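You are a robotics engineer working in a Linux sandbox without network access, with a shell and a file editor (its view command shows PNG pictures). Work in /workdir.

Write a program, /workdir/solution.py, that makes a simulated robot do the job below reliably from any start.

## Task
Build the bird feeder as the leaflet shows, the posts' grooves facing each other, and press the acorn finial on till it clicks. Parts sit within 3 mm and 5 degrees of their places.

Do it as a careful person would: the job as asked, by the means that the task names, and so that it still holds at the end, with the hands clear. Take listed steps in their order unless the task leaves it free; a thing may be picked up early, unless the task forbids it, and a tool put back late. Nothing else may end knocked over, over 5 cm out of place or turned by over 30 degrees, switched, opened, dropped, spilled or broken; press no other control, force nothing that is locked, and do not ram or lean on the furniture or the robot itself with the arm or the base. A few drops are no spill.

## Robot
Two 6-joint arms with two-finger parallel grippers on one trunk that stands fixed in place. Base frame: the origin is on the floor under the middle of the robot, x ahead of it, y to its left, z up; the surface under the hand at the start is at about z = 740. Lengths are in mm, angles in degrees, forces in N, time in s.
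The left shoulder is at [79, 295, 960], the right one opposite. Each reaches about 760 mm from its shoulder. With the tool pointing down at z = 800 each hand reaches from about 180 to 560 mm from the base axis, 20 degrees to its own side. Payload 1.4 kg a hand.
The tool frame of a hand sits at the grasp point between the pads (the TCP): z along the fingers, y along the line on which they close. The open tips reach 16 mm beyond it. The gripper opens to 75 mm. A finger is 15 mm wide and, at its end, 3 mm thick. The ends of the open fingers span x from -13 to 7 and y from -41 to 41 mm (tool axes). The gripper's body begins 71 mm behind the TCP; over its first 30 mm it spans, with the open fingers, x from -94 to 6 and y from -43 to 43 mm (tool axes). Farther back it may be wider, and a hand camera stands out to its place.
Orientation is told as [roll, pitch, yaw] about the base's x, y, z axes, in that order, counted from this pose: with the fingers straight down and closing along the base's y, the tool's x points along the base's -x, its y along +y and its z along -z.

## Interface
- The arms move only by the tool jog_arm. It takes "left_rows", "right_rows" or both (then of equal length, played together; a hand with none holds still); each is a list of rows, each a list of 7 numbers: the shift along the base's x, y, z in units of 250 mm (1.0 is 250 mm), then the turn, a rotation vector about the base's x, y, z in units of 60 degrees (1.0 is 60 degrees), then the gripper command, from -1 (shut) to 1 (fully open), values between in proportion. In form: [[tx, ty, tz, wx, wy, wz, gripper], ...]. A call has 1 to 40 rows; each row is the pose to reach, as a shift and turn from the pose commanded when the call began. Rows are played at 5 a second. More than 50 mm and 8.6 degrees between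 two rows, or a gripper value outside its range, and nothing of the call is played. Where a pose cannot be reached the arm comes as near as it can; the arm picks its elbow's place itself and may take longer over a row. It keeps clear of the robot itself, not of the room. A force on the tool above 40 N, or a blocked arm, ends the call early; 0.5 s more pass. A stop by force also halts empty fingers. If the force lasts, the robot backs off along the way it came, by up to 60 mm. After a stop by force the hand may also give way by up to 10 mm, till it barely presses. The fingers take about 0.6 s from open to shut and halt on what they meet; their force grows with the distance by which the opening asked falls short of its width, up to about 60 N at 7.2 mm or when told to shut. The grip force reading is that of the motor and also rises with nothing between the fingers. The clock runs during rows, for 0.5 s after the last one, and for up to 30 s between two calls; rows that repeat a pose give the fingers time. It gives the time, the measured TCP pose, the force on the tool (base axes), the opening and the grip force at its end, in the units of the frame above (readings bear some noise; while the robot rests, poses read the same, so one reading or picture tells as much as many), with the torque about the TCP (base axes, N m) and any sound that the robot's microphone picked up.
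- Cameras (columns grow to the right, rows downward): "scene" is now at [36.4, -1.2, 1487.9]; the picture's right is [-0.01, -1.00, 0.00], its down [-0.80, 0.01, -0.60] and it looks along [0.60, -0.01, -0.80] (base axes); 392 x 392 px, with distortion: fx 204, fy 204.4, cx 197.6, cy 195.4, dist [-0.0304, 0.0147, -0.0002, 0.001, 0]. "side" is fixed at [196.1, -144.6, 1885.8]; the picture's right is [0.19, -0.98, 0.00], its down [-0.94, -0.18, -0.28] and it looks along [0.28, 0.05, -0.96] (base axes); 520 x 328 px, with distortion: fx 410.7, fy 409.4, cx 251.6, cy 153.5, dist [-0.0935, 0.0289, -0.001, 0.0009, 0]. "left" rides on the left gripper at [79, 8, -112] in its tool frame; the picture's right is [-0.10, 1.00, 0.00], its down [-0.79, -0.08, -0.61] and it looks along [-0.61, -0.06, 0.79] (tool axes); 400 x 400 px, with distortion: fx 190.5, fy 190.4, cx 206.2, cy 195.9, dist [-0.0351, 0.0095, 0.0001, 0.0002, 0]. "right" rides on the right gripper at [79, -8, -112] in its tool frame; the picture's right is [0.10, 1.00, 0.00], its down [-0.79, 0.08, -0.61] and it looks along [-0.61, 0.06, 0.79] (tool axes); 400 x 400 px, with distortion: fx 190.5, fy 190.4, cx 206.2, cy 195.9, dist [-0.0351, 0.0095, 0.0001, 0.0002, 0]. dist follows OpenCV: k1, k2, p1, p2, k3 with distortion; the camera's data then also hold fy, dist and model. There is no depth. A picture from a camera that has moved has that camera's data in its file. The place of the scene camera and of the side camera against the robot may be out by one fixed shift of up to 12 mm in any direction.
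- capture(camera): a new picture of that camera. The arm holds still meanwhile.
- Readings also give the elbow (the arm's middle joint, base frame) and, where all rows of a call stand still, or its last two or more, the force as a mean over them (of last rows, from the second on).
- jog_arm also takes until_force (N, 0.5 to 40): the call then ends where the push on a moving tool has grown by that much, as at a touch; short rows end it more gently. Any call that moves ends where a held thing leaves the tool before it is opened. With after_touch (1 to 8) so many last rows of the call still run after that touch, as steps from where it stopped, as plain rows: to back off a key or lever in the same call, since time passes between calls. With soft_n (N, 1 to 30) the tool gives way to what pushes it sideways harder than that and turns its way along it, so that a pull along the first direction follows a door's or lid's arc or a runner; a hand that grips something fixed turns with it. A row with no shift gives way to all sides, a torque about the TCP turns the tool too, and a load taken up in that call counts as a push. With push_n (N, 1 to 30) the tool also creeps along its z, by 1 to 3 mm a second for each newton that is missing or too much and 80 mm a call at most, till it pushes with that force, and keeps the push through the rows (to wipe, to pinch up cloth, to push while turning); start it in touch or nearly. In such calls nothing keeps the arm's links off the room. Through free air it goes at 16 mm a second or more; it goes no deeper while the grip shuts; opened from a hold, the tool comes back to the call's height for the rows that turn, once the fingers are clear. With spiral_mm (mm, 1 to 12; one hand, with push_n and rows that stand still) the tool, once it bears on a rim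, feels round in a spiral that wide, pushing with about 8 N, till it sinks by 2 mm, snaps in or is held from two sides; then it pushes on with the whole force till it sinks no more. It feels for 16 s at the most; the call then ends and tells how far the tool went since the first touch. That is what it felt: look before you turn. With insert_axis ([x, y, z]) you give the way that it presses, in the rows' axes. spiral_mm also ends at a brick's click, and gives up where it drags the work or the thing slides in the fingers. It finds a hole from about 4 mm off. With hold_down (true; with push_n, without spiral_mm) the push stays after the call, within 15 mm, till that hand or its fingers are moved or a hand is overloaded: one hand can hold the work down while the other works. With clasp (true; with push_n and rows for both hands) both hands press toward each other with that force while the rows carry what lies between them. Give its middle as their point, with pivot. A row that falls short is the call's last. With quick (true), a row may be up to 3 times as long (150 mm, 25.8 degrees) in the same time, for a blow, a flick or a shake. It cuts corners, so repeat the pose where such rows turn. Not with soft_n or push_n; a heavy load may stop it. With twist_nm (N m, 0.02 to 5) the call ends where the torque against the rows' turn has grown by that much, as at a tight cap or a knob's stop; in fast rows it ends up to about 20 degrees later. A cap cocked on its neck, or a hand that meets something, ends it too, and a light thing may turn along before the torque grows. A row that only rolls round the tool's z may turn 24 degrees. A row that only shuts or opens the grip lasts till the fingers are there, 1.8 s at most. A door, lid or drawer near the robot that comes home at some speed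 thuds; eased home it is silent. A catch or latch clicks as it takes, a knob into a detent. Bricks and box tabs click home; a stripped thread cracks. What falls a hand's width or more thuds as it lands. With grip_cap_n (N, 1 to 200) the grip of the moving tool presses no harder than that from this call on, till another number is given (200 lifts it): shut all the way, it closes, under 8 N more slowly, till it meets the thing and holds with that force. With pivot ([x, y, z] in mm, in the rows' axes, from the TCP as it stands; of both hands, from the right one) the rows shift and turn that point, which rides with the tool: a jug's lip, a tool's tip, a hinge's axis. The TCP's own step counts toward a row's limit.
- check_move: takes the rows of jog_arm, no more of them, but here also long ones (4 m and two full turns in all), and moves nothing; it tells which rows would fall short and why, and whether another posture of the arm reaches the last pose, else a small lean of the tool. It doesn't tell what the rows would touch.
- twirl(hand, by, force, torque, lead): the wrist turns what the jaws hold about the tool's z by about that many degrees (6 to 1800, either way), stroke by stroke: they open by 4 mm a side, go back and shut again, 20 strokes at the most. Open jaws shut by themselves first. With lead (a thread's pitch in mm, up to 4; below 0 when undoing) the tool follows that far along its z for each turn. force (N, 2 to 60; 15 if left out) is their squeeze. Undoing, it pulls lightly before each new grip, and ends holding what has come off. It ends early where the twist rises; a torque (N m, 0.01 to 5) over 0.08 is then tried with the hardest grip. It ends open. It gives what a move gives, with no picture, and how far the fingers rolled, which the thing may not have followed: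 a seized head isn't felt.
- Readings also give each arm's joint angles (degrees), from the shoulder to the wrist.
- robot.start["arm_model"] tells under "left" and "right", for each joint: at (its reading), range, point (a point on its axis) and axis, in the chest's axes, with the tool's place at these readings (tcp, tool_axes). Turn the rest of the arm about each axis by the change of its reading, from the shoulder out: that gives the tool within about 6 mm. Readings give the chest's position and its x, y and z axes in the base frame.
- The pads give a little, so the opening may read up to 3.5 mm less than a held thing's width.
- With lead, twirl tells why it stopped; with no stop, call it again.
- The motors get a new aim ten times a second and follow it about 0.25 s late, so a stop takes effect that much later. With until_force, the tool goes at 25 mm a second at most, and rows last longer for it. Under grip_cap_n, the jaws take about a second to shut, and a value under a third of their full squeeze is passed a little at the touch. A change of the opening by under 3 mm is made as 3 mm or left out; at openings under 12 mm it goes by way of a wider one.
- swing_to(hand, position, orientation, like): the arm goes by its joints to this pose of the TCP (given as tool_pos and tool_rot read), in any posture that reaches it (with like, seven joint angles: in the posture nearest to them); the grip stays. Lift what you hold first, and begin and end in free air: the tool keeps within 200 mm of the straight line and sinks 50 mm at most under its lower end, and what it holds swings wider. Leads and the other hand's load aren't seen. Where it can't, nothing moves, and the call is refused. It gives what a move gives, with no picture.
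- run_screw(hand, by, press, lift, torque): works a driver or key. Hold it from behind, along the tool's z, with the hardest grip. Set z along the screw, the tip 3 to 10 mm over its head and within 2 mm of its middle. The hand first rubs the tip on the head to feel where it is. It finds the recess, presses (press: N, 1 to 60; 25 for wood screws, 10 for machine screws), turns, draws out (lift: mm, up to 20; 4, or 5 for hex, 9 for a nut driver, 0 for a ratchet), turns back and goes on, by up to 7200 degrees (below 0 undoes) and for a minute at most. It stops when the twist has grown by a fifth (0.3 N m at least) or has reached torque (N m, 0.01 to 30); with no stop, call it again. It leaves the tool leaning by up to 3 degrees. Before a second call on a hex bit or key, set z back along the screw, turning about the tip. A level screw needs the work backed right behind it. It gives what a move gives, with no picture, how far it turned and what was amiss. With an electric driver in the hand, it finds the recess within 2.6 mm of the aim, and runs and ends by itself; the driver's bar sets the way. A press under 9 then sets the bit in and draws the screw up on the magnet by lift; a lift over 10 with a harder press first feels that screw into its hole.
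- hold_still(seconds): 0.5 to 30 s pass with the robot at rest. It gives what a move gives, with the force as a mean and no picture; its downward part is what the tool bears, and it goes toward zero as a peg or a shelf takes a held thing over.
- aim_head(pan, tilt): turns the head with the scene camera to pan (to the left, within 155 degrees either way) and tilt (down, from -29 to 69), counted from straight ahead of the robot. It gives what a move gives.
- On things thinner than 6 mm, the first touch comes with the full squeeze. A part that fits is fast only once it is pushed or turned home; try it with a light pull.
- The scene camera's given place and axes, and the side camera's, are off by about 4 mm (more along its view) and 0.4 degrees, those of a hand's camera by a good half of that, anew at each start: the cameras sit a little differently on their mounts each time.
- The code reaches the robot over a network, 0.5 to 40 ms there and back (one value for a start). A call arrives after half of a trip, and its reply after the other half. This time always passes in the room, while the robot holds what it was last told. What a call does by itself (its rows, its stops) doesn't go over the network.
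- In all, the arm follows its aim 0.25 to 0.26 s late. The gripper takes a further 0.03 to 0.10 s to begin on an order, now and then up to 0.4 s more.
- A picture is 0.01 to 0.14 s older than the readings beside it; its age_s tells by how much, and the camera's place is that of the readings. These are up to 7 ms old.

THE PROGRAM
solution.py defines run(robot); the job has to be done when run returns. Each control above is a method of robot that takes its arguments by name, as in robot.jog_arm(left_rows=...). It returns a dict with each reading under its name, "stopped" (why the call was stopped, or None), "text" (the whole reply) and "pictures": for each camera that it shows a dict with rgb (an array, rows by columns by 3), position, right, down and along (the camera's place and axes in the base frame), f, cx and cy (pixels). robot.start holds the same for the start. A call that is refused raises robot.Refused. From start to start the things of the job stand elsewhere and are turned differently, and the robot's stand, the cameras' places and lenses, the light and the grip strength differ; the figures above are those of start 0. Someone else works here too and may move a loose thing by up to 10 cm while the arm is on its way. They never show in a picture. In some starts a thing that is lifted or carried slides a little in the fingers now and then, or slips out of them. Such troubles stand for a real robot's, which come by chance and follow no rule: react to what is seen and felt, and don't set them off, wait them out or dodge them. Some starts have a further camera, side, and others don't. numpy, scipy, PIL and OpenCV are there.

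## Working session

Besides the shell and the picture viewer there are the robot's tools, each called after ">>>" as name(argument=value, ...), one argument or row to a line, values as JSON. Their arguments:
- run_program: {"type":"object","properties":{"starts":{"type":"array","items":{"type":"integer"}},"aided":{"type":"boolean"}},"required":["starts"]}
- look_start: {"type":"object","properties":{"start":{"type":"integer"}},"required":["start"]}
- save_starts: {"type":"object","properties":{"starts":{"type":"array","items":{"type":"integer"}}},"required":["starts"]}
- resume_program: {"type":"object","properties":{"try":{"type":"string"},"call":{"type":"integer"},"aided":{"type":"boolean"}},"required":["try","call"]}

Start 0 reads:
t: 0.0
left_tool_pos: [323.6, 223.5, 963.5]
left_tool_rot: [0.6, 0.7, -0.1]
left_ft_force: [0.3, 0.3, -0.3]
left_torque: [0.03, 0.0, 0.03]
left_finger_gap: 75.0
left_grip_force: 0.0
left_joint angles: [14.2, 10.7, 0.0, 96.8, 73.4, 90.4, 14.1]
left_elbow: [127.0, 283.1, 1219.1]
right_tool_pos: [284.7, -435.6, 962.5]
right_tool_rot: [-0.6, 0.1, -0.3]
right_ft_force: [0.0, 0.1, -0.5]
right_torque: [-0.01, -0.01, -0.03]
right_finger_gap: 75.0
right_grip_force: 0.1
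right_joint angles: [-26.5, 6.3, 0.0, 102.0, 71.6, 90.6, -26.2]
right_elbow: [104.0, -322.1, 1221.8]
chest position: [0.1, 0.1, 959.9]
chest axes: [[1.0, 0.0, 0.0], [0.0, 1.0, 0.0], [0.0, 0.0, 1.0]]
head pan, tilt: [-0.8, 52.8]
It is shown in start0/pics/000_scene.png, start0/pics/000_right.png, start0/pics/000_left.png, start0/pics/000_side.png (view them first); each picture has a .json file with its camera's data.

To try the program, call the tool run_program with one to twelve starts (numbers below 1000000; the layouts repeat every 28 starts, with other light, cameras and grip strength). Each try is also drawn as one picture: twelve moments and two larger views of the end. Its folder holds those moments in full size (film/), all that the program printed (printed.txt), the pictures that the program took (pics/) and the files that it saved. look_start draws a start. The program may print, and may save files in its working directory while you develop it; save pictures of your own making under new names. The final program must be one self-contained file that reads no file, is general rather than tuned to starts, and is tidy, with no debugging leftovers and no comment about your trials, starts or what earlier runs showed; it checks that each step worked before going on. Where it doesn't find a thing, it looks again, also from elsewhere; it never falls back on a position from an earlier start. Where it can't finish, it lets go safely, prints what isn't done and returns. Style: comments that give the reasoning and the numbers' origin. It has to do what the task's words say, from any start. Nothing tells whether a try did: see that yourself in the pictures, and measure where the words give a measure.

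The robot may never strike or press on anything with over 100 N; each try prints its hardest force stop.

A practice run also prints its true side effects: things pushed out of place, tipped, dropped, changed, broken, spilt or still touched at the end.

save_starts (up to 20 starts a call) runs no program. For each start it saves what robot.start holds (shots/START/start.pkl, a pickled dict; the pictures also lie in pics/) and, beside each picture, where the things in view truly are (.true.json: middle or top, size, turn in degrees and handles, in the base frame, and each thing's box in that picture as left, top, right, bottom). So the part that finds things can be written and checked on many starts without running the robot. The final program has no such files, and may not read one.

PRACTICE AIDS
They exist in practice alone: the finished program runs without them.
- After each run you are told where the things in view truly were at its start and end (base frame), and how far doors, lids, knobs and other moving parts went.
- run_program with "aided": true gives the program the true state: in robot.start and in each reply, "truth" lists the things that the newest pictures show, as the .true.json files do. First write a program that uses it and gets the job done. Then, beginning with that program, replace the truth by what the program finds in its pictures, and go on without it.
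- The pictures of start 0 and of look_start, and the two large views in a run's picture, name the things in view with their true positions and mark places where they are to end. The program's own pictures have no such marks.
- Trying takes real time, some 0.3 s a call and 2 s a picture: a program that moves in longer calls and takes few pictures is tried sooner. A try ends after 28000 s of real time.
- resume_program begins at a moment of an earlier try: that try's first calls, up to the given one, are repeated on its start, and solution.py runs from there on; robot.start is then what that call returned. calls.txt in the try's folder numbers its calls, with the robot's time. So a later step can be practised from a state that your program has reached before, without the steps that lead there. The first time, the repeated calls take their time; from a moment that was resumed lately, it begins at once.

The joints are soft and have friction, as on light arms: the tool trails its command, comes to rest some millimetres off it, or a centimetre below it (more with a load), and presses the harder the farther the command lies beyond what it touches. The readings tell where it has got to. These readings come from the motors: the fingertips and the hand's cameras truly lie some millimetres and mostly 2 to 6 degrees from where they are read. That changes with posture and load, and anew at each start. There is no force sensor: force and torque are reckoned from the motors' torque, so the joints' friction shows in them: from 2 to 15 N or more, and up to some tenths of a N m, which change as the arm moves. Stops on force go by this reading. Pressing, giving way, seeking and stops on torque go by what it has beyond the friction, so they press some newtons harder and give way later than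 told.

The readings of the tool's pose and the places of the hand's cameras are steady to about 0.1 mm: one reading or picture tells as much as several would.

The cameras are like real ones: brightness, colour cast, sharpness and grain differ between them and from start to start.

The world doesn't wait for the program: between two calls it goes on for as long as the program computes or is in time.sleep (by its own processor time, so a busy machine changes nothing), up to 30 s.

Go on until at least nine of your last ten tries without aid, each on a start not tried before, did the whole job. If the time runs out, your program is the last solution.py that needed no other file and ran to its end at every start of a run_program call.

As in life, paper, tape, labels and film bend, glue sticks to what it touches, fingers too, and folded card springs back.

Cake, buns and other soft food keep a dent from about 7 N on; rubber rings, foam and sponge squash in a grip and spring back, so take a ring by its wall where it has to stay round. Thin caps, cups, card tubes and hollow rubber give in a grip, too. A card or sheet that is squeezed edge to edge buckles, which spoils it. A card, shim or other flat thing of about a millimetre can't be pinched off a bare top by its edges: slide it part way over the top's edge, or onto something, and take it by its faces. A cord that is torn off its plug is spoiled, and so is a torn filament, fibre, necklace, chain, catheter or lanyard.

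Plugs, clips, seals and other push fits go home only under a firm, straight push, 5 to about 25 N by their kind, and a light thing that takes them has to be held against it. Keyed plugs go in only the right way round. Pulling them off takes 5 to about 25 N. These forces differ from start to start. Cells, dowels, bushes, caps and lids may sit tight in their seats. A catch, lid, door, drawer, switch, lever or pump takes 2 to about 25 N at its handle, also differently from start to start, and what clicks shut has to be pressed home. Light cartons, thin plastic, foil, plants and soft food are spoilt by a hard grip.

```bash
cd /workdir; ls -laR . | head -50; cat start0/pics/*.json; nproc; free -g; python3 -c "import cv2, scipy, numpy; print(cv2.__version__, scipy.__version__, numpy.__version__)"
```

```text
.:
total 16
drwxr-xr-x  4 agent agent 4096 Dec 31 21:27 .
drwxr-xr-x 22 root  root  4096 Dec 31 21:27 ..
drwxr-xr-x  2 agent agent 4096 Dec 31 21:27 pics
drwxr-xr-x  3 agent agent 4096 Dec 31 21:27 start0

./pics:
total 8
drwxr-xr-x 2 agent agent 4096 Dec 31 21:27 .
drwxr-xr-x 4 agent agent 4096 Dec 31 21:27 ..

./start0:
total 12
drwxr-xr-x 3 agent agent 4096 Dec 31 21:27 .
drwxr-xr-x 4 agent agent 4096 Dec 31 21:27 ..
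drwxr-xr-x 2 agent agent 4096 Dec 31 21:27 pics

./start0/pics:
total 1032
drwxr-xr-x 2 agent agent   4096 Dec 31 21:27 .
drwxr-xr-x 3 agent agent   4096 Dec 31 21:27 ..
-rw-r--r-- 1 agent agent    274 Jan  1  1970 000_left.json
-rw-r--r-- 1 agent agent 246956 Jan  1  1970 000_left.png
-rw-r--r-- 1 agent agent    272 Jan  1  1970 000_right.json
-rw-r--r-- 1 agent agent 225879 Jan  1  1970 000_right.png
-rw-r--r-- 1 agent agent    273 Jan  1  1970 000_scene.json
-rw-r--r-- 1 agent agent 266914 Jan  1  1970 000_scene.png
-rw-r--r-- 1 agent agent    274 Jan  1  1970 000_side.json
-rw-r--r-- 1 agent agent 280247 Jan  1  1970 000_side.png
{"position": [246.0, 228.2, 1075.2], "right": [0.0989, 0.995, 0.0087], "down": [0.7943, -0.0843, 0.6017], "along": [0.5994, -0.0526, -0.7988], "f": 190.5, "cx": 206.2, "cy": 195.9, "fy": 190.4, "dist": [-0.0351, 0.0095, 0.0001, 0.0002, 0], "model": "radial", "age_s": 0.041}{"position": [204.9, -442.7, 1075.3], "right": [-0.0928, 0.9956, -0.0106], "down": [0.7883, 0.08, 0.61], "along": [0.6082, 0.0482, -0.7923], "f": 190.5, "cx": 206.2, "cy": 195.9, "fy": 190.4, "dist": [-0.0351, 0.0095, 0.0001, 0.0002, 0], "model": "radial", "age_s": 0.042}{"position": [36.4, -1.2, 1487.9], "right": [-0.0147, -0.9999, 0.0], "down": [-0.7962, 0.0117, -0.6049], "along": [0.6048, -0.0089, -0.7963], "f": 204.0, "cx": 197.6, "cy": 195.4, "fy": 204.4, "dist": [-0.0304, 0.0147, -0.0002, 0.001, 0], "model": "radial", "age_s": 0.037}{"position": [196.1, -144.6, 1885.8], "right": [0.1854, -0.9827, 0.0], "down": [-0.943, -0.1779, -0.2812], "along": [0.2763, 0.0521, -0.9596], "f": 410.7, "cx": 251.6, "cy": 153.5, "fy": 409.4, "dist": [-0.0935, 0.0289, -0.001, 0.0009, 0], "model": "radial", "age_s": 0.052}2
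               total        used        free      shared  buff/cache   available
Mem:               3           0           3           0           0           3
Swap:              0           0           0
4.12.0 1.16.1 2.3.5
```

View /workdir/start0/pics/000_scene.png

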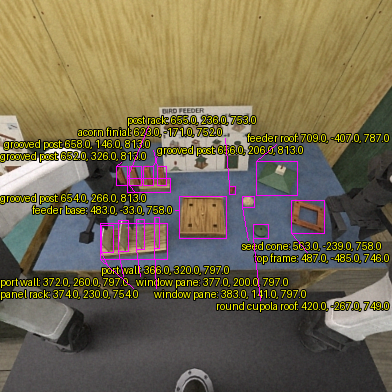

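View /workdir/start0/pics/000_right.png

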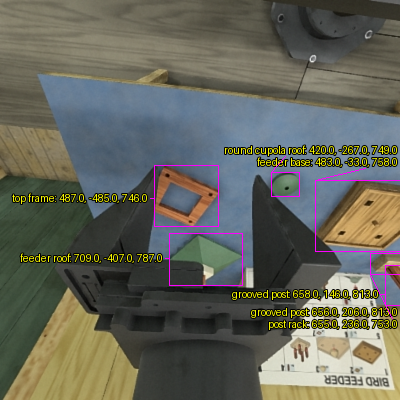

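View /workdir/start0/pics/000_left.png

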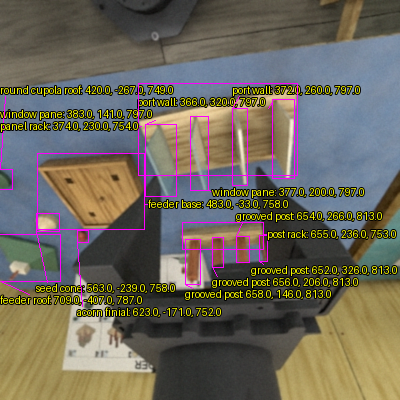

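View /workdir/start0/pics/000_side.png

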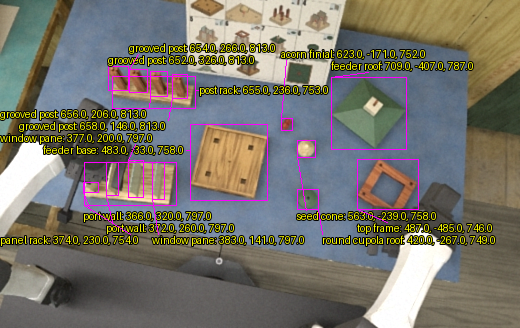

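>>> save_starts(
  starts=[0,1,2,3,4,5,6,7,8,9,10,11,12,13,14,15,16,17,18,19],
)

```text
shots/0: start.pkl, pics/000_scene.true.json, pics/000_right.true.json, pics/000_left.true.json, pics/000_side.true.json
shots/1: start.pkl, pics/000_scene.true.json, pics/000_right.true.json, pics/000_left.true.json, pics/000_side.true.json
shots/2: start.pkl, pics/000_scene.true.json, pics/000_right.true.json, pics/000_left.true.json, pics/000_side.true.json
shots/3: start.pkl, pics/000_scene.true.json, pics/000_right.true.json, pics/000_left.true.json, pics/000_side.true.json
shots/4: start.pkl, pics/000_scene.true.json, pics/000_right.true.json, pics/000_left.true.json, pics/000_side.true.json
shots/5: start.pkl, pics/000_scene.true.json, pics/000_right.true.json, pics/000_left.true.json, pics/000_side.true.json
shots/6: start.pkl, pics/000_scene.true.json, pics/000_right.true.json, pics/000_left.true.json, pics/000_side.true.json
shots/7: start.pkl, pics/000_scene.true.json, pics/000_right.true.json, pics/000_left.true.json, pics/000_side.true.json
shots/8: start.pkl, pics/000_scene.true.json, pics/000_right.true.json, pics/000_left.true.json, pics/000_side.true.json
shots/9: start.pkl, pics/000_scene.true.json, pics/000_right.true.json, pics/000_left.true.json, pics/000_side.true.json
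shots/10: start.pkl, pics/000_scene.true.json, pics/000_right.true.json, pics/000_left.true.json, pics/000_side.true.json
shots/11: start.pkl, pics/000_scene.true.json, pics/000_right.true.json, pics/000_left.true.json, pics/000_side.true.json
shots/12: start.pkl, pics/000_scene.true.json, pics/000_right.true.json, pics/000_left.true.json, pics/000_side.true.json
shots/13: start.pkl, pics/000_scene.true.json, pics/000_right.true.json, pics/000_left.true.json, pics/000_side.true.json
shots/14: start.pkl, pics/000_scene.true.json, pics/000_right.true.json, pics/000_left.true.json, pics/000_side.true.json
shots/15: start.pkl, pics/000_scene.true.json, pics/000_right.true.json, pics/000_left.true.json, pics/000_side.true.json
shots/16: start.pkl, pics/000_scene.true.json, pics/000_right.true.json, pics/000_left.true.json, pics/000_side.true.json
shots/17: start.pkl, pics/000_scene.true.json, pics/000_right.true.json, pics/000_left.true.json, pics/000_side.true.json
shots/18: start.pkl, pics/000_scene.true.json, pics/000_right.true.json, pics/000_left.true.json, pics/000_side.true.json
shots/19: start.pkl, pics/000_scene.true.json, pics/000_right.true.json, pics/000_left.true.json, pics/000_side.true.json
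```

>>> save_starts(
  starts=[20,21,22,23,24,25,26,27],
)

```text
shots/20: start.pkl, pics/000_scene.true.json, pics/000_right.true.json, pics/000_left.true.json, pics/000_side.true.json
shots/21: start.pkl, pics/000_scene.true.json, pics/000_right.true.json, pics/000_left.true.json, pics/000_side.true.json
shots/22: start.pkl, pics/000_scene.true.json, pics/000_right.true.json, pics/000_left.true.json, pics/000_side.true.json
shots/23: start.pkl, pics/000_scene.true.json, pics/000_right.true.json, pics/000_left.true.json, pics/000_side.true.json
shots/24: start.pkl, pics/000_scene.true.json, pics/000_right.true.json, pics/000_left.true.json, pics/000_side.true.json
shots/25: start.pkl, pics/000_scene.true.json, pics/000_right.true.json, pics/000_left.true.json, pics/000_side.true.json
shots/26: start.pkl, pics/000_scene.true.json, pics/000_right.true.json, pics/000_left.true.json, pics/000_side.true.json
shots/27: start.pkl, pics/000_scene.true.json, pics/000_right.true.json, pics/000_left.true.json, pics/000_side.true.json
```

```bash
cd /workdir; ls -la shots/0 shots/0/pics; cat shots/0/pics/000_scene.true.json; python3 -c "
import pickle
s=pickle.load(open('shots/0/start.pkl','rb'))
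for k,v in s.items():
    if k=='pictures':
        for c,p in v.items():
            print(c,{kk:(vv if kk!='rgb' else vv.shape) for kk,vv in p.items()})
    else: print(k,':',v)
"
```

```text
shots/0:
total 1908
drwxr-xr-x  3 agent agent    4096 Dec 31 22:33 .
drwxr-xr-x 30 agent agent    4096 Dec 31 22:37 ..
drwxr-xr-x  2 agent agent    4096 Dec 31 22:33 pics
-rw-r--r--  1 agent agent 1938159 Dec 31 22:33 start.pkl

shots/0/pics:
total 1012
drwxr-xr-x 2 agent agent   4096 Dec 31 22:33 .
drwxr-xr-x 3 agent agent   4096 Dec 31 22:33 ..
-rw-r--r-- 1 agent agent    274 Jan  1  1970 000_left.json
-rw-r--r-- 1 agent agent 236038 Jan  1  1970 000_left.png
-rw-r--r-- 1 agent agent   2714 Jan  1  1970 000_left.true.json
-rw-r--r-- 1 agent agent    272 Jan  1  1970 000_right.json
-rw-r--r-- 1 agent agent 224710 Jan  1  1970 000_right.png
-rw-r--r-- 1 agent agent   2493 Jan  1  1970 000_right.true.json
-rw-r--r-- 1 agent agent    273 Jan  1  1970 000_scene.json
-rw-r--r-- 1 agent agent 258297 Jan  1  1970 000_scene.png
-rw-r--r-- 1 agent agent   2754 Jan  1  1970 000_scene.true.json
-rw-r--r-- 1 agent agent    274 Jan  1  1970 000_side.json
-rw-r--r-- 1 agent agent 268900 Jan  1  1970 000_side.png
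-rw-r--r-- 1 agent agent   2741 Jan  1  1970 000_side.true.json
{"time_s": 0.0, "things": [{"name": "feeder base", "centre": [483.0, -33.0, 758.0], "size": [180.0, 180.0, 36.0], "yaw": -1.0, "tilt": 0, "foot_top_z": [740.0, 776.0], "box": [179, 196, 226, 238]}, {"name": "seed cone", "centre": [563.0, -239.0, 758.0], "size": [48.0, 48.0, 36.0], "yaw": -150.0, "tilt": 0, "foot_top_z": [740.0, 776.0], "box": [242, 196, 254, 207]}, {"name": "grooved post", "centre": [652.0, 326.0, 813.0], "size": [24.0, 24.0, 127.0], "yaw": -88.0, "tilt": 0, "foot_top_z": [750.0, 877.0], "box": [116, 166, 127, 185]}, {"name": "grooved post", "centre": [654.0, 266.0, 813.0], "size": [24.0, 24.0, 127.0], "yaw": -88.0, "tilt": 0, "foot_top_z": [750.0, 877.0], "box": [129, 166, 141, 185]}, {"name": "grooved post", "centre": [656.0, 206.0, 813.0], "size": [24.0, 24.0, 127.0], "yaw": -88.0, "tilt": 0, "foot_top_z": [750.0, 877.0], "box": [143, 166, 153, 185]}, {"name": "grooved post", "centre": [658.0, 146.0, 813.0], "size": [24.0, 24.0, 127.0], "yaw": -88.0, "tilt": 0, "foot_top_z": [750.0, 877.0], "box": [157, 166, 166, 185]}, {"name": "port wall", "centre": [366.0, 320.0, 797.0], "size": [85.0, 4.0, 98.0], "yaw": 5.0, "tilt": 0, "foot_top_z": [748.0, 846.0], "box": [101, 225, 113, 252]}, {"name": "window pane", "centre": [377.0, 200.0, 797.0], "size": [85.0, 4.0, 98.0], "yaw": 5.0, "tilt": 0, "foot_top_z": [748.0, 846.0], "box": [136, 219, 144, 249]}, {"name": "port wall", "centre": [372.0, 260.0, 797.0], "size": [85.0, 4.0, 98.0], "yaw": 5.0, "tilt": 0, "foot_top_z": [748.0, 846.0], "box": [118, 220, 128, 251]}, {"name": "window pane", "centre": [383.0, 141.0, 797.0], "size": [85.0, 4.0, 98.0], "yaw": 5.0, "tilt": 0, "foot_top_z": [748.0, 846.0], "box": [154, 217, 159, 248]}, {"name": "top frame",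 "centre": [487.0, -485.0, 746.0], "size": [126.0, 126.0, 12.0], "yaw": -113.0, "tilt": 0, "foot_top_z": [740.0, 752.0], "box": [291, 200, 324, 233]}, {"name": "feeder roof", "centre": [709.0, -407.0, 787.0], "size": [160.0, 160.0, 94.0], "yaw": 60.0, "tilt": 0, "foot_top_z": [740.0, 834.0], "box": [256, 161, 297, 195]}, {"name": "round cupola roof", "centre": [420.0, -267.0, 749.0], "size": [56.0, 56.0, 18.0], "yaw": -95.0, "tilt": 0, "foot_top_z": [740.0, 758.0], "box": [253, 224, 268, 238]}, {"name": "acorn finial", "centre": [623.0, -171.0, 752.0], "size": [24.0, 24.0, 36.0], "yaw": -22.0, "tilt": 88, "foot_top_z": [739.0, 764.0], "box": [229, 186, 235, 194]}, {"name": "panel rack", "centre": [374.0, 230.0, 754.0], "size": [240.0, 110.0, 28.0], "yaw": -85.0, "tilt": 0, "foot_top_z": [740.0, 768.0], "box": [100, 223, 167, 259]}, {"name": "post rack", "centre": [655.0, 236.0, 753.0], "size": [240.0, 60.0, 26.0], "yaw": -88.0, "tilt": 0, "foot_top_z": [740.0, 766.0], "box": [127, 178, 170, 192]}]}stopped : None
text : t: 0.0
left_tool_pos: [323.6, 223.5, 963.5]
left_tool_rot: [0.6, 0.7, -0.1]
left_ft_force: [0.3, 0.3, -0.3]
left_torque: [0.03, 0.0, 0.03]
left_finger_gap: 75.0
left_grip_force: 0.0
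left_joint angles: [14.2, 10.7, 0.0, 96.8, 73.4, 90.4, 14.1]
left_elbow: [127.0, 283.1, 1219.1]
right_tool_pos: [284.7, -435.6, 962.5]
right_tool_rot: [-0.6, 0.1, -0.3]
right_ft_force: [0.0, 0.1, -0.5]
right_torque: [-0.01, -0.01, -0.03]
right_finger_gap: 75.0
right_grip_force: 0.1
right_joint angles: [-26.5, 6.3, 0.0, 102.0, 71.6, 90.6, -26.2]
right_elbow: [104.0, -322.1, 1221.8]
chest position: [0.1, 0.1, 959.9]
chest axes: [[1.0, 0.0, 0.0], [0.0, 1.0, 0.0], [0.0, 0.0, 1.0]]
head pan, tilt: [-0.8, 52.8]
t : 0.0
left_tool_pos : [323.6, 223.5, 963.5]
left_tool_rot : [0.6, 0.7, -0.1]
left_ft_force : [0.3, 0.3, -0.3]
left_torque : [0.03, 0.0, 0.03]
left_finger_gap : 75.0
left_grip_force : 0.0
left_joint angles : [14.2, 10.7, 0.0, 96.8, 73.4, 90.4, 14.1]
left_elbow : [127.0, 283.1, 1219.1]
right_tool_pos : [284.7, -435.6, 962.5]
right_tool_rot : [-0.6, 0.1, -0.3]
right_ft_force : [0.0, 0.1, -0.5]
right_torque : [-0.01, -0.01, -0.03]
right_finger_gap : 75.0
right_grip_force : 0.1
right_joint angles : [-26.5, 6.3, 0.0, 102.0, 71.6, 90.6, -26.2]
right_elbow : [104.0, -322.1, 1221.8]
chest position : [0.1, 0.1, 959.9]
chest axes : [[1.0, 0.0, 0.0], [0.0, 1.0, 0.0], [0.0, 0.0, 1.0]]
head pan, tilt : [-0.8, 52.8]
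scene {'position': array([ 3.6400e+01, -1.2000e+00,  1.4879e+03]), 'right': array([-0.0147, -0.9999,  0.    ]), 'down': array([-0.7962,  0.0117, -0.6049]), 'along': array([ 0.6048, -0.0089, -0.7963]), 'f': 204.0, 'cx': 197.6, 'cy': 195.4, 'fy': 204.4, 'dist': array([-0.0304,  0.0147, -0.0002,  0.001 ,  0.    ]), 'model': 'radial', 'age_s': 0.037, 'rgb': (392, 392, 3)}
right {'position': array([ 204.9, -442.7, 1075.3]), 'right': array([-0.0928,  0.9956, -0.0106]), 'down': array([0.7883, 0.08  , 0.61  ]), 'along': array([ 0.6082,  0.0482, -0.7923]), 'f': 190.5, 'cx': 206.2, 'cy': 195.9, 'fy': 190.4, 'dist': array([-0.0351,  0.0095,  0.0001,  0.0002,  0.    ]), 'model': 'radial', 'age_s': 0.042, 'rgb': (400, 400, 3)}
left {'position': array([ 246. ,  228.2, 1075.2]), 'right': array([0.0989, 0.995 , 0.0087]), 'down': array([ 0.7943, -0.0843,  0.6017]), 'along': array([ 0.5994, -0.0526, -0.7988]), 'f': 190.5, 'cx': 206.2, 'cy': 195.9, 'fy': 190.4, 'dist': array([-0.0351,  0.0095,  0.0001,  0.0002,  0.    ]), 'model': 'radial', 'age_s': 0.041, 'rgb': (400, 400, 3)}
side {'position': array([ 196.1, -144.6, 1885.8]), 'right': array([ 0.1854, -0.9827,  0.    ]), 'down': array([-0.943 , -0.1779, -0.2812]), 'along': array([ 0.2763,  0.0521, -0.9596]), 'f': 410.7, 'cx': 251.6, 'cy': 153.5, 'fy': 409.4, 'dist': array([-0.0935,  0.0289, -0.001 ,  0.0009,  0.    ]), 'model': 'radial', 'age_s': 0.052, 'rgb': (328, 520, 3)}
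arm_model : {'left': {'at': [14.18, 10.67, 0.0, 96.8, 73.38, 90.41, 14.1], 'range': [[-148.0, 173.0], [-88.0, 118.0], [0.0, 0.0], [2.0, 175.0], [-88.0, 88.0], [2.0, 178.0], [-118.0, 118.0]], 'point': [[60.0, 300.0, -40.9], [79.4, 295.1, 0.0], [79.4, 295.1, 0.0], [126.8, 283.1, 259.4], [370.8, 221.4, 243.1], [408.1, 212.0, 168.5], [369.3, 222.1, 133.8]], 'axis': [[0.0, 0.0, -1.0], [0.245, 0.9695, 0.0], [0.0, 0.0, 0.0], [0.245, 0.9695, 0.0], [0.245, 0.9695, 0.0], [0.9694, -0.245, -0.0149], [0.0127, -0.0105, 0.9999]], 'slides': [False, False, False, False, False, False, False], 'tcp': [323.7, 223.5, 3.4], 'tool_axes': [[-0.9999, 0.0014, 0.0127], [0.0016, 0.9999, 0.0105], [-0.0127, 0.0105, -0.9999]]}, 'right': {'at': [-26.45, 6.29, 0.0, 101.95, 71.61, 90.57, -26.18], 'range': [[-148.0, 173.0], [-88.0, 118.0], [0.0, 0.0], [2.0, 175.0], [-88.0, 88.0], [2.0, 178.0], [-118.0, 118.0]], 'point': [[60.0, -300.0, -40.9], [77.9, -308.9, 0.0], [77.9, -308.9, 0.0], [103.8, -321.8, 262.4], [328.9, -433.8, 242.7], [364.5, -451.5, 168.8], [329.0, -434.3, 133.4]], 'axis': [[0.0, 0.0, 1.0], [0.4455, 0.8953, 0.0], [0.0, 0.0, 0.0], [0.4455, 0.8953, 0.0], [0.4455, 0.8953, 0.0], [-0.8953, 0.4455, -0.0027], [-0.0021, -0.0102, -0.9999]], 'slides': [False, False, False, False, False, False, False], 'tcp': [284.8, -435.4, 2.5], 'tool_axes': [[-1.0, 0.0047, 0.002], [0.0047, 0.9999, -0.0102], [-0.0021, -0.0102, -0.9999]]}}
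```

```bash
cd /workdir; python3 -c "
import pickle, json, numpy as np
for i in range(28):
    s=pickle.load(open(f'shots/{i}/start.pkl','rb'))
    th={}
    import glob
    best=[]
    for f in glob.glob(f'shots/{i}/pics/*.true.json'):
        t=json.load(open(f))['things']
        if len(t)>len(best): best=t
    print('=====',i,list(s['pictures']), 'chest',s['chest position'],s['head pan, tilt'],s['left_tool_pos'],s['right_tool_pos'])
    print('; '.join('%s %s %s y%d t%d'%(t['name'][:14],[int(x) for x in t['centre']],[int(x) for x in t['size']],t['yaw'],t['tilt']) for t in best))
" | head -30
```

```text
===== 0 ['scene', 'right', 'left', 'side'] chest [0.1, 0.1, 959.9] [-0.8, 52.8] [323.6, 223.5, 963.5] [284.7, -435.6, 962.5]
feeder base [483, -33, 758] [180, 180, 36] y-1 t0; seed cone [563, -239, 758] [48, 48, 36] y-150 t0; grooved post [652, 326, 813] [24, 24, 127] y-88 t0; grooved post [654, 266, 813] [24, 24, 127] y-88 t0; grooved post [656, 206, 813] [24, 24, 127] y-88 t0; grooved post [658, 146, 813] [24, 24, 127] y-88 t0; port wall [366, 320, 797] [85, 4, 98] y5 t0; window pane [377, 200, 797] [85, 4, 98] y5 t0; port wall [372, 260, 797] [85, 4, 98] y5 t0; window pane [383, 141, 797] [85, 4, 98] y5 t0; top frame [487, -485, 746] [126, 126, 12] y-113 t0; feeder roof [709, -407, 787] [160, 160, 94] y60 t0; round cupola r [420, -267, 749] [56, 56, 18] y-95 t0; acorn finial [623, -171, 752] [24, 24, 36] y-22 t88; panel rack [374, 230, 754] [240, 110, 28] y-85 t0; post rack [655, 236, 753] [240, 60, 26] y-88 t0
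===== 1 ['scene', 'right', 'left', 'side'] chest [0.1, 0.2, 960.0] [7.0, 58.0] [294.7, 264.1, 963.8] [296.0, -406.0, 962.3]
feeder base [420, -60, 758] [180, 180, 36] y-1 t0; seed cone [570, 86, 758] [48, 48, 36] y-31 t0; grooved post [475, 438, 813] [24, 24, 127] y-76 t0; grooved post [490, 380, 813] [24, 24, 127] y-76 t0; grooved post [504, 322, 813] [24, 24, 127] y-76 t0; grooved post [519, 264, 813] [24, 24, 127] y-76 t0; port wall [356, 350, 797] [85, 4, 98] y-4 t0; window pane [348, 230, 797] [85, 4, 98] y-4 t0; port wall [352, 290, 797] [85, 4, 98] y-4 t0; window pane [343, 170, 797] [85, 4, 98] y-4 t0; top frame [400, -289, 746] [126, 126, 12] y5 t0; feeder roof [678, -262, 787] [160, 160, 94] y72 t0; round cupola r [613, -87, 749] [56, 56, 18] y11 t0; acorn finial [620, 3, 752] [24, 24, 36] y-60 t88; panel rack [350, 260, 754] [240, 110, 28] y-94 t0; post rack [497, 351, 753] [240, 60, 26] y-76 t0
===== 2 ['scene', 'right', 'left', 'side'] chest [-0.0, 0.1, 959.7] [-1.2, 63.6] [328.6, 224.6, 964.6] [266.2, -65.4, 1016.4]
feeder base [376, -16, 758] [180, 180, 36] y116 t0; seed cone [516, -189, 758] [48, 48, 36] y18 t0; grooved post [437, 346, 813] [24, 24, 127] y-81 t0; grooved post [446, 287, 813] [24, 24, 127] y-81 t0; grooved post [455, 227, 813] [24, 24, 127] y-81 t0; grooved post [464, 168, 813] [24, 24, 127] y-81 t0; port wall [311, 357, 797] [85, 4, 98] y-17 t0; window pane [276, 242, 797] [85, 4, 98] y-17 t0; port wall [293, 299, 797] [85, 4, 98] y-17 t0; window pane [259, 184, 797] [85, 4, 98] y-17 t0; top frame [326, -362, 746] [126, 126, 12] y77 t0; feeder roof [539, -450, 787] [160, 160, 94] y-101 t0; round cupola r [403, -232, 749] [56, 56, 18] y15 t0; acorn finial [527, 27, 752] [24, 24, 36] y-88 t88; panel rack [285, 270, 754] [240, 110, 28] y-107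 t0; post rack [451, 257, 753] [240, 60, 26] y-81 t0
===== 3 ['scene', 'right', 'left', 'side'] chest [-0.1, -0.0, 959.8] [-1.4, 59.0] [239.1, 489.1, 988.6] [316.7, -102.6, 964.7]
feeder base [519, -35, 758] [180, 180, 36] y179 t0; seed cone [340, -59, 758] [48, 48, 36] y132 t0; grooved post [627, 308, 813] [24, 24, 127] y-111 t0; grooved post [606, 252, 813] [24, 24, 127] y-111 t0; grooved post [584, 197, 813] [24, 24, 127] y-111 t0; grooved post [562, 141, 813] [24, 24, 127] y-111 t0; port wall [447, 315, 797] [85, 4, 98] y-5 t0; window pane [437, 195, 797] [85, 4, 98] y-5 t0; port wall [442, 255, 797] [85, 4, 98] y-5 t0; window pane [432, 136, 797] [85, 4, 98] y-5 t0; top frame [345, -335, 746] [126, 126, 12] y95 t0; feeder roof [542, -489, 787] [160, 160, 94] y-9 t0; round cupola r [531, -223, 749] [56, 56, 18] y-140 t0; acorn finial [469, -356, 752] [24, 24, 36] y-177 t88; panel rack [440, 225, 754] [240, 110, 28] y-95 t0
===== 4 ['scene', 'right', 'left', 'side'] chest [-0.1, 0.1, 960.2] [-3.8, 53.0] [234.1, 493.0, 997.5] [316.7, -101.8, 964.5]
feeder base [446, -40, 758] [180, 180, 36] y-1 t0; seed cone [628, -173, 758] [48, 48, 36] y-121 t0; grooved post [606, 275, 813] [24, 24, 127] y-78 t0; grooved post [619, 217, 813] [24, 24, 127] y-78 t0; grooved post [631, 158, 813] [24, 24, 127] y-78 t0; grooved post [643, 99, 813] [24, 24, 127] y-78 t0; port wall [375, 327, 797] [85, 4, 98] y-10 t0; window pane [355, 208, 797] [85, 4, 98] y-10 t0; port wall [365, 267, 797] [85, 4, 98] y-10 t0; window pane [345, 149, 797] [85, 4, 98] y-10 t0; top frame [459, -355, 746] [126, 126, 12] y-112 t0; feeder roof [717, -363, 787] [160, 160, 94] y-126 t0; round cupola r [361, -196, 749] [56, 56, 18] y-124 t0; acorn finial [592, -41, 752] [24, 24, 36] y-1 t88; panel rack [360, 238,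 754] [240, 110, 28] y-100 t0
===== 5 ['scene', 'right', 'left', 'side'] chest [0.2, -0.1, 960.1] [-1.2, 57.9] [368.1, 277.5, 964.5] [266.2, -53.9, 963.8]
feeder base [409, -7, 758] [180, 180, 36] y-152 t0; seed cone [509, -185, 758] [48, 48, 36] y19 t0; grooved post [634, 346, 813] [24, 24, 127] y-87 t0; grooved post [638, 286, 813] [24, 24, 127] y-87 t0; grooved post [641, 226, 813] [24, 24, 127] y-87 t0; grooved post [645, 166, 813] [24, 24, 127] y-87 t0; port wall [466, 406, 797] [85, 4, 98] y-4 t0; window pane [457, 286, 797] [85, 4, 98] y-4 t0; port wall [461, 346, 797] [85, 4, 98] y-4 t0; window pane [453, 226, 797] [85, 4, 98] y-4 t0; top frame [347, -341, 746] [126, 126, 12] y179 t0; feeder roof [562, -425, 787] [160, 160, 94] y-88 t0; round cupola r [604, -55, 749] [56, 56, 18] y-92 t0; acorn finial [566, -273, 752] [24, 24, 36] y94 t88; panel rack [459, 316, 754] [240, 110, 28] y-94 t0; post rack [640, 256, 753] [240, 60, 26] y-87 t0
===== 6 ['scene', 'right', 'left', 'side'] chest [0.0, -0.2, 959.8] [-11.5, 60.8] [335.0, 206.2, 964.5] [257.4, -87.5, 1015.5]
feeder base [345, -49, 758] [180, 180, 36] y93 t0; seed cone [448, -204, 758] [48, 48, 36] y166 t0; grooved post [612, 251, 813] [24, 24, 127] y-96 t0; grooved post [606, 192, 813] [24, 24, 127] y-96 t0; grooved post [599, 132, 813] [24, 24, 127] y-96 t0; grooved post [593, 73, 813] [24, 24, 127] y-96 t0; port wall [421, 299, 797] [85, 4, 98] y-26 t0; window pane [368, 191, 797] [85, 4, 98] y-26 t0; port wall [394, 245, 797] [85, 4, 98] y-26 t0; window pane [342, 137, 797] [85, 4, 98] y-26 t0; top frame [357, -432, 746] [126, 126, 12] y73 t0; feeder roof [545, -372, 787] [160, 160, 94] y171 t0; round cupola r [328, -282, 749] [56, 56, 18] y-79 t0; acorn finial [526, -240, 752] [24, 24, 36] y-66 t88; panel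 rack [381, 218, 754] [240, 110, 28] y-116 t0; post rack [603, 162, 753] [240, 60, 26] y-96 t0
===== 7 ['scene', 'right', 'left', 'side'] chest [0.1, -0.0, 959.9] [-4.6, 61.5] [345.1, 193.7, 964.4] [320.4, -96.0, 964.4]
feeder base [455, -34, 758] [180, 180, 36] y90 t0; seed cone [276, -154, 758] [48, 48, 36] y-120 t0; grooved post [504, 402, 813] [24, 24, 127] y-72 t0; grooved post [523, 345, 813] [24, 24, 127] y-72 t0; grooved post [542, 288, 813] [24, 24, 127] y-72 t0; grooved post [560, 231, 813] [24, 24, 127] y-72 t0; port wall [349, 340, 797] [85, 4, 98] y0 t0; window pane [349, 220, 797] [85, 4, 98] y0 t0; port wall [349, 280, 797] [85, 4, 98] y0 t0; window pane [350, 160, 797] [85, 4, 98] y0 t0; top frame [307, -393, 746] [126, 126, 12] y65 t0; feeder roof [523, -449, 787] [160, 160, 94] y-107 t0; round cupola r [516, -296, 749] [56, 56, 18] y-120 t0; acorn finial [292, 61, 752] [24, 24, 36] y-137 t88; panel rack [349, 250, 754] [240, 110, 28] y-90 t0; post rack [532, 316, 753] [240, 60, 26] y-72 t0
===== 8 ['scene', 'right', 'left', 'side'] chest [0.1, -0.0, 960.2] [-4.6, 58.1] [344.4, 191.0, 964.4] [319.8, -92.1, 964.6]
feeder base [513, -50, 758] [180, 180, 36] y105 t0; seed cone [335, -71, 758] [48, 48, 36] y-100 t0; grooved post [635, 320, 813] [24, 24, 127] y-111 t0; grooved post [613, 265, 813] [24, 24, 127] y-111 t0; grooved post [591, 209, 813] [24, 24, 127] y-111 t0; grooved post [569, 153, 813] [24, 24, 127] y-111 t0; port wall [376, 294, 797] [85, 4, 98] y-1 t0; window pane [374, 174, 797] [85, 4, 98] y-1 t0; port wall [375, 234, 797] [85, 4, 98] y-1 t0; window pane [373, 114, 797] [85, 4, 98] y-1 t0; top frame [435, -374, 746] [126, 126, 12] y178 t0; feeder roof [735, -408, 787] [160, 160, 94] y33 t0; round cupola r [335, -222, 749] [56, 56, 18] y-47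 t0; acorn finial [562, -284, 752] [24, 24, 36] y-170 t88; panel rack [374, 204, 754] [240, 110, 28] y-91 t0; post rack [602, 237, 753] [240, 60, 26] y-111 t0
===== 9 ['scene', 'right', 'left', 'side'] chest [-0.1, 0.0, 960.1] [-12.0, 58.6] [322.2, 224.5, 1007.4] [277.7, -439.5, 961.3]
feeder base [402, -53, 758] [180, 180, 36] y-88 t0; seed cone [567, -18, 758] [48, 48, 36] y-105 t0; grooved post [581, 261, 813] [24, 24, 127] y-81 t0; grooved post [590, 202, 813] [24, 24, 127] y-81 t0; grooved post [599, 143, 813] [24, 24, 127] y-81 t0; grooved post [608, 84, 813] [24, 24, 127] y-81 t0; port wall [354, 278, 797] [85, 4, 98] y21 t0; window pane [397, 166, 797] [85, 4, 98] y21 t0; port wall [376, 222, 797] [85, 4, 98] y21 t0; window pane [419, 110, 797] [85, 4, 98] y21 t0; top frame [354, -439, 746] [126, 126, 12] y-118 t0; feeder roof [561, -367, 787] [160, 160, 94] y170 t0; round cupola r [515, -199, 749] [56, 56, 18] y162 t0; acorn finial [330, -211, 752] [24, 24, 36] y-142 t88; panel rack [386, 194, 754] [240, 110, 28] y-69 t0; post rack [594, 172, 753] [240, 60, 26] y-81 t0
===== 10 ['scene', 'right', 'left', 'side'] chest [-0.0, -0.0, 959.9] [-3.4, 61.9] [290.6, 270.3, 1031.9] [305.9, -299.2, 1032.8]
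feeder base [318, 13, 758] [180, 180, 36] y-9 t0; seed cone [512, -6, 758] [48, 48, 36] y-140 t0; grooved post [559, 373, 813] [24, 24, 127] y-115 t0; grooved post [533, 318, 813] [24, 24, 127] y-115 t0; grooved post [508, 264, 813] [24, 24, 127] y-115 t0; grooved post [482, 210, 813] [24, 24, 127] y-115 t0; port wall [254, 350, 797] [85, 4, 98] y17 t0; window pane [290, 236, 797] [85, 4, 98] y17 t0; port wall [272, 293, 797] [85, 4, 98] y17 t0; window pane [308, 178, 797] [85, 4, 98] y17 t0; top frame [309, -399, 746] [126, 126, 12] y4 t0; feeder roof [537, -385, 787] [160, 160, 94] y40 t0; round cupola r [581, -114, 749] [56, 56, 18] y-35 t0; acorn finial [422, -134, 752] [24, 24, 36] y-150 t88; panel rack [281, 264, 754] [240, 110, 28] y-73 t0; post rack [520, 291, 753] [240, 60, 26] y-115 t0
===== 11 ['scene', 'right', 'left', 'side'] chest [0.1, -0.2, 960.1] [11.3, 56.6] [294.2, 312.3, 963.9] [305.3, -381.0, 988.1]
feeder base [417, 92, 758] [180, 180, 36] y0 t0; seed cone [595, -173, 758] [48, 48, 36] y104 t0; grooved post [558, 335, 813] [24, 24, 127] y-86 t0; grooved post [562, 276, 813] [24, 24, 127] y-86 t0; grooved post [566, 216, 813] [24, 24, 127] y-86 t0; grooved post [570, 156, 813] [24, 24, 127] y-86 t0; port wall [378, 411, 797] [85, 4, 98] y5 t0; window pane [387, 291, 797] [85, 4, 98] y5 t0; port wall [383, 351, 797] [85, 4, 98] y5 t0; window pane [392, 232, 797] [85, 4, 98] y5 t0; top frame [403, -225, 746] [126, 126, 12] y-178 t0; feeder roof [598, -394, 787] [160, 160, 94] y-112 t0; round cupola r [632, -50, 749] [56, 56, 18] y-117 t0; acorn finial [348, -82, 752] [24, 24, 36] y-138 t88; panel rack [385, 321, 754] [240, 110, 28] y-85 t0; post rack [564, 246, 753] [240, 60, 26] y-86 t0
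===== 12 ['scene', 'right', 'left', 'side'] chest [-0.1, -0.1, 960.0] [-4.5, 61.4] [225.3, 502.4, 963.9] [290.1, -417.1, 960.9]
feeder base [427, -13, 758] [180, 180, 36] y171 t0; seed cone [456, -168, 758] [48, 48, 36] y56 t0; grooved post [626, 323, 813] [24, 24, 127] y-100 t0; grooved post [615, 264, 813] [24, 24, 127] y-100 t0; grooved post [605, 205, 813] [24, 24, 127] y-100 t0; grooved post [594, 146, 813] [24, 24, 127] y-100 t0; port wall [435, 323, 797] [85, 4, 98] y5 t0; window pane [445, 203, 797] [85, 4, 98] y5 t0; port wall [440, 263, 797] [85, 4, 98] y5 t0; window pane [449, 143, 797] [85, 4, 98] y5 t0; top frame [370, -383, 746] [126, 126, 12] y171 t0; feeder roof [551, -382, 787] [160, 160, 94] y-1 t0; round cupola r [643, -74, 749] [56, 56, 18] y-99 t0; acorn finial [413, -249, 752] [24, 24, 36] y169 t88; panel rack [442, 233, 754] [240, 110, 28] y-85 t0
===== 13 ['scene', 'right', 'left', 'side'] chest [-0.1, -0.1, 960.1] [2.1, 63.8] [338.9, 295.6, 963.3] [272.3, -26.6, 963.7]
feeder base [420, 55, 758] [180, 180, 36] y-94 t0; seed cone [431, -114, 758] [48, 48, 36] y23 t0; grooved post [502, 382, 813] [24, 24, 127] y-96 t0; grooved post [495, 322, 813] [24, 24, 127] y-96 t0; grooved post [489, 263, 813] [24, 24, 127] y-96 t0; grooved post [483, 203, 813] [24, 24, 127] y-96 t0; port wall [363, 380, 797] [85, 4, 98] y2 t0; window pane [366, 260, 797] [85, 4, 98] y2 t0; port wall [365, 320, 797] [85, 4, 98] y2 t0; window pane [368, 200, 797] [85, 4, 98] y2 t0; top frame [291, -259, 746] [126, 126, 12] y157 t0; feeder roof [605, -315, 787] [160, 160, 94] y96 t0; round cupola r [216, -61, 749] [56, 56, 18] y63 t0; acorn finial [236, 138, 752] [24, 24, 36] y-99 t88; panel rack [366, 290, 754] [240, 110, 28] y-88 t0; post rack [492, 292, 753] [240, 60, 26] y-96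 t0
===== 14 ['scene', 'right', 'left', 'side'] chest [-0.2, -0.0, 960.0] [1.4, 59.8] [341.4, 198.8, 964.3] [269.5, -49.7, 964.8]
feeder base [492, -34, 758] [180, 180, 36] y76 t0; seed cone [657, -33, 758] [48, 48, 36] y69 t0; grooved post [537, 362, 813] [24, 24, 127] y-90 t0; grooved post [538, 302, 813] [24, 24, 127] y-90 t0; grooved post [538, 242, 813] [24, 24, 127] y-90 t0; grooved post [538, 182, 813] [24, 24, 127] y-90 t0; port wall [401, 303, 797] [85, 4, 98] y-2 t0; window pane [398, 183, 797] [85, 4, 98] y-2 t0; port wall [399, 243, 797] [85, 4, 98] y-2 t0; window pane [396, 124, 797] [85, 4, 98] y-2 t0; top frame [429, -253, 746] [126, 126, 12] y-87 t0; feeder roof [571, -462, 787] [160, 160, 94] y64 t0; round cupola r [321, -76, 749] [56, 56, 18] y26 t0; acorn finial [582, -202, 752] [24, 24, 36] y-58 t88; panel rack [398, 213, 754] [240, 110, 28] y-92 t0; post rack [538, 272, 753] [240, 60, 26] y-90 t0Traceback (most recent call last):
  File "<string>", line 12, in <module>
    print('; '.join('%s %s %s y%d t%d'%(t['name'][:14],[int(x) for x in t['centre']],[int(x) for x in t['size']],t['yaw'],t['tilt']) for t in best))
    ~~~~~^^^^^^^^^^^^^^^^^^^^^^^^^^^^^^^^^^^^^^^^^^^^^^^^^^^^^^^^^^^^^^^^^^^^^^^^^^^^^^^^^^^^^^^^^^^^^^^^^^^^^^^^^^^^^^^^^^^^^^^^^^^^^^^^^^^^^^^^^^^
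BrokenPipeError: [Errno 32] Broken pipe
```

```bash
cd /workdir; mkdir -p v; python3 -c "
import cv2, numpy as np
ims=[]
for i in range(28):
    im=cv2.imread(f'shots/{i}/pics/000_scene.png')
    im=cv2.resize(im,(392,392))[60:320]
    cv2.putText(im,str(i),(5,25),0,0.8,(0,0,255),2)
    ims.append(im)
cv2.imwrite('v/all_a.png',np.vstack([np.hstack(ims[r*4:r*4+4]) for r in range(4)]))
cv2.imwrite('v/all_b.png',np.vstack([np.hstack(ims[r*4:r*4+4]) for r in range(4,7)]))
"
```

```text
(no output)
```

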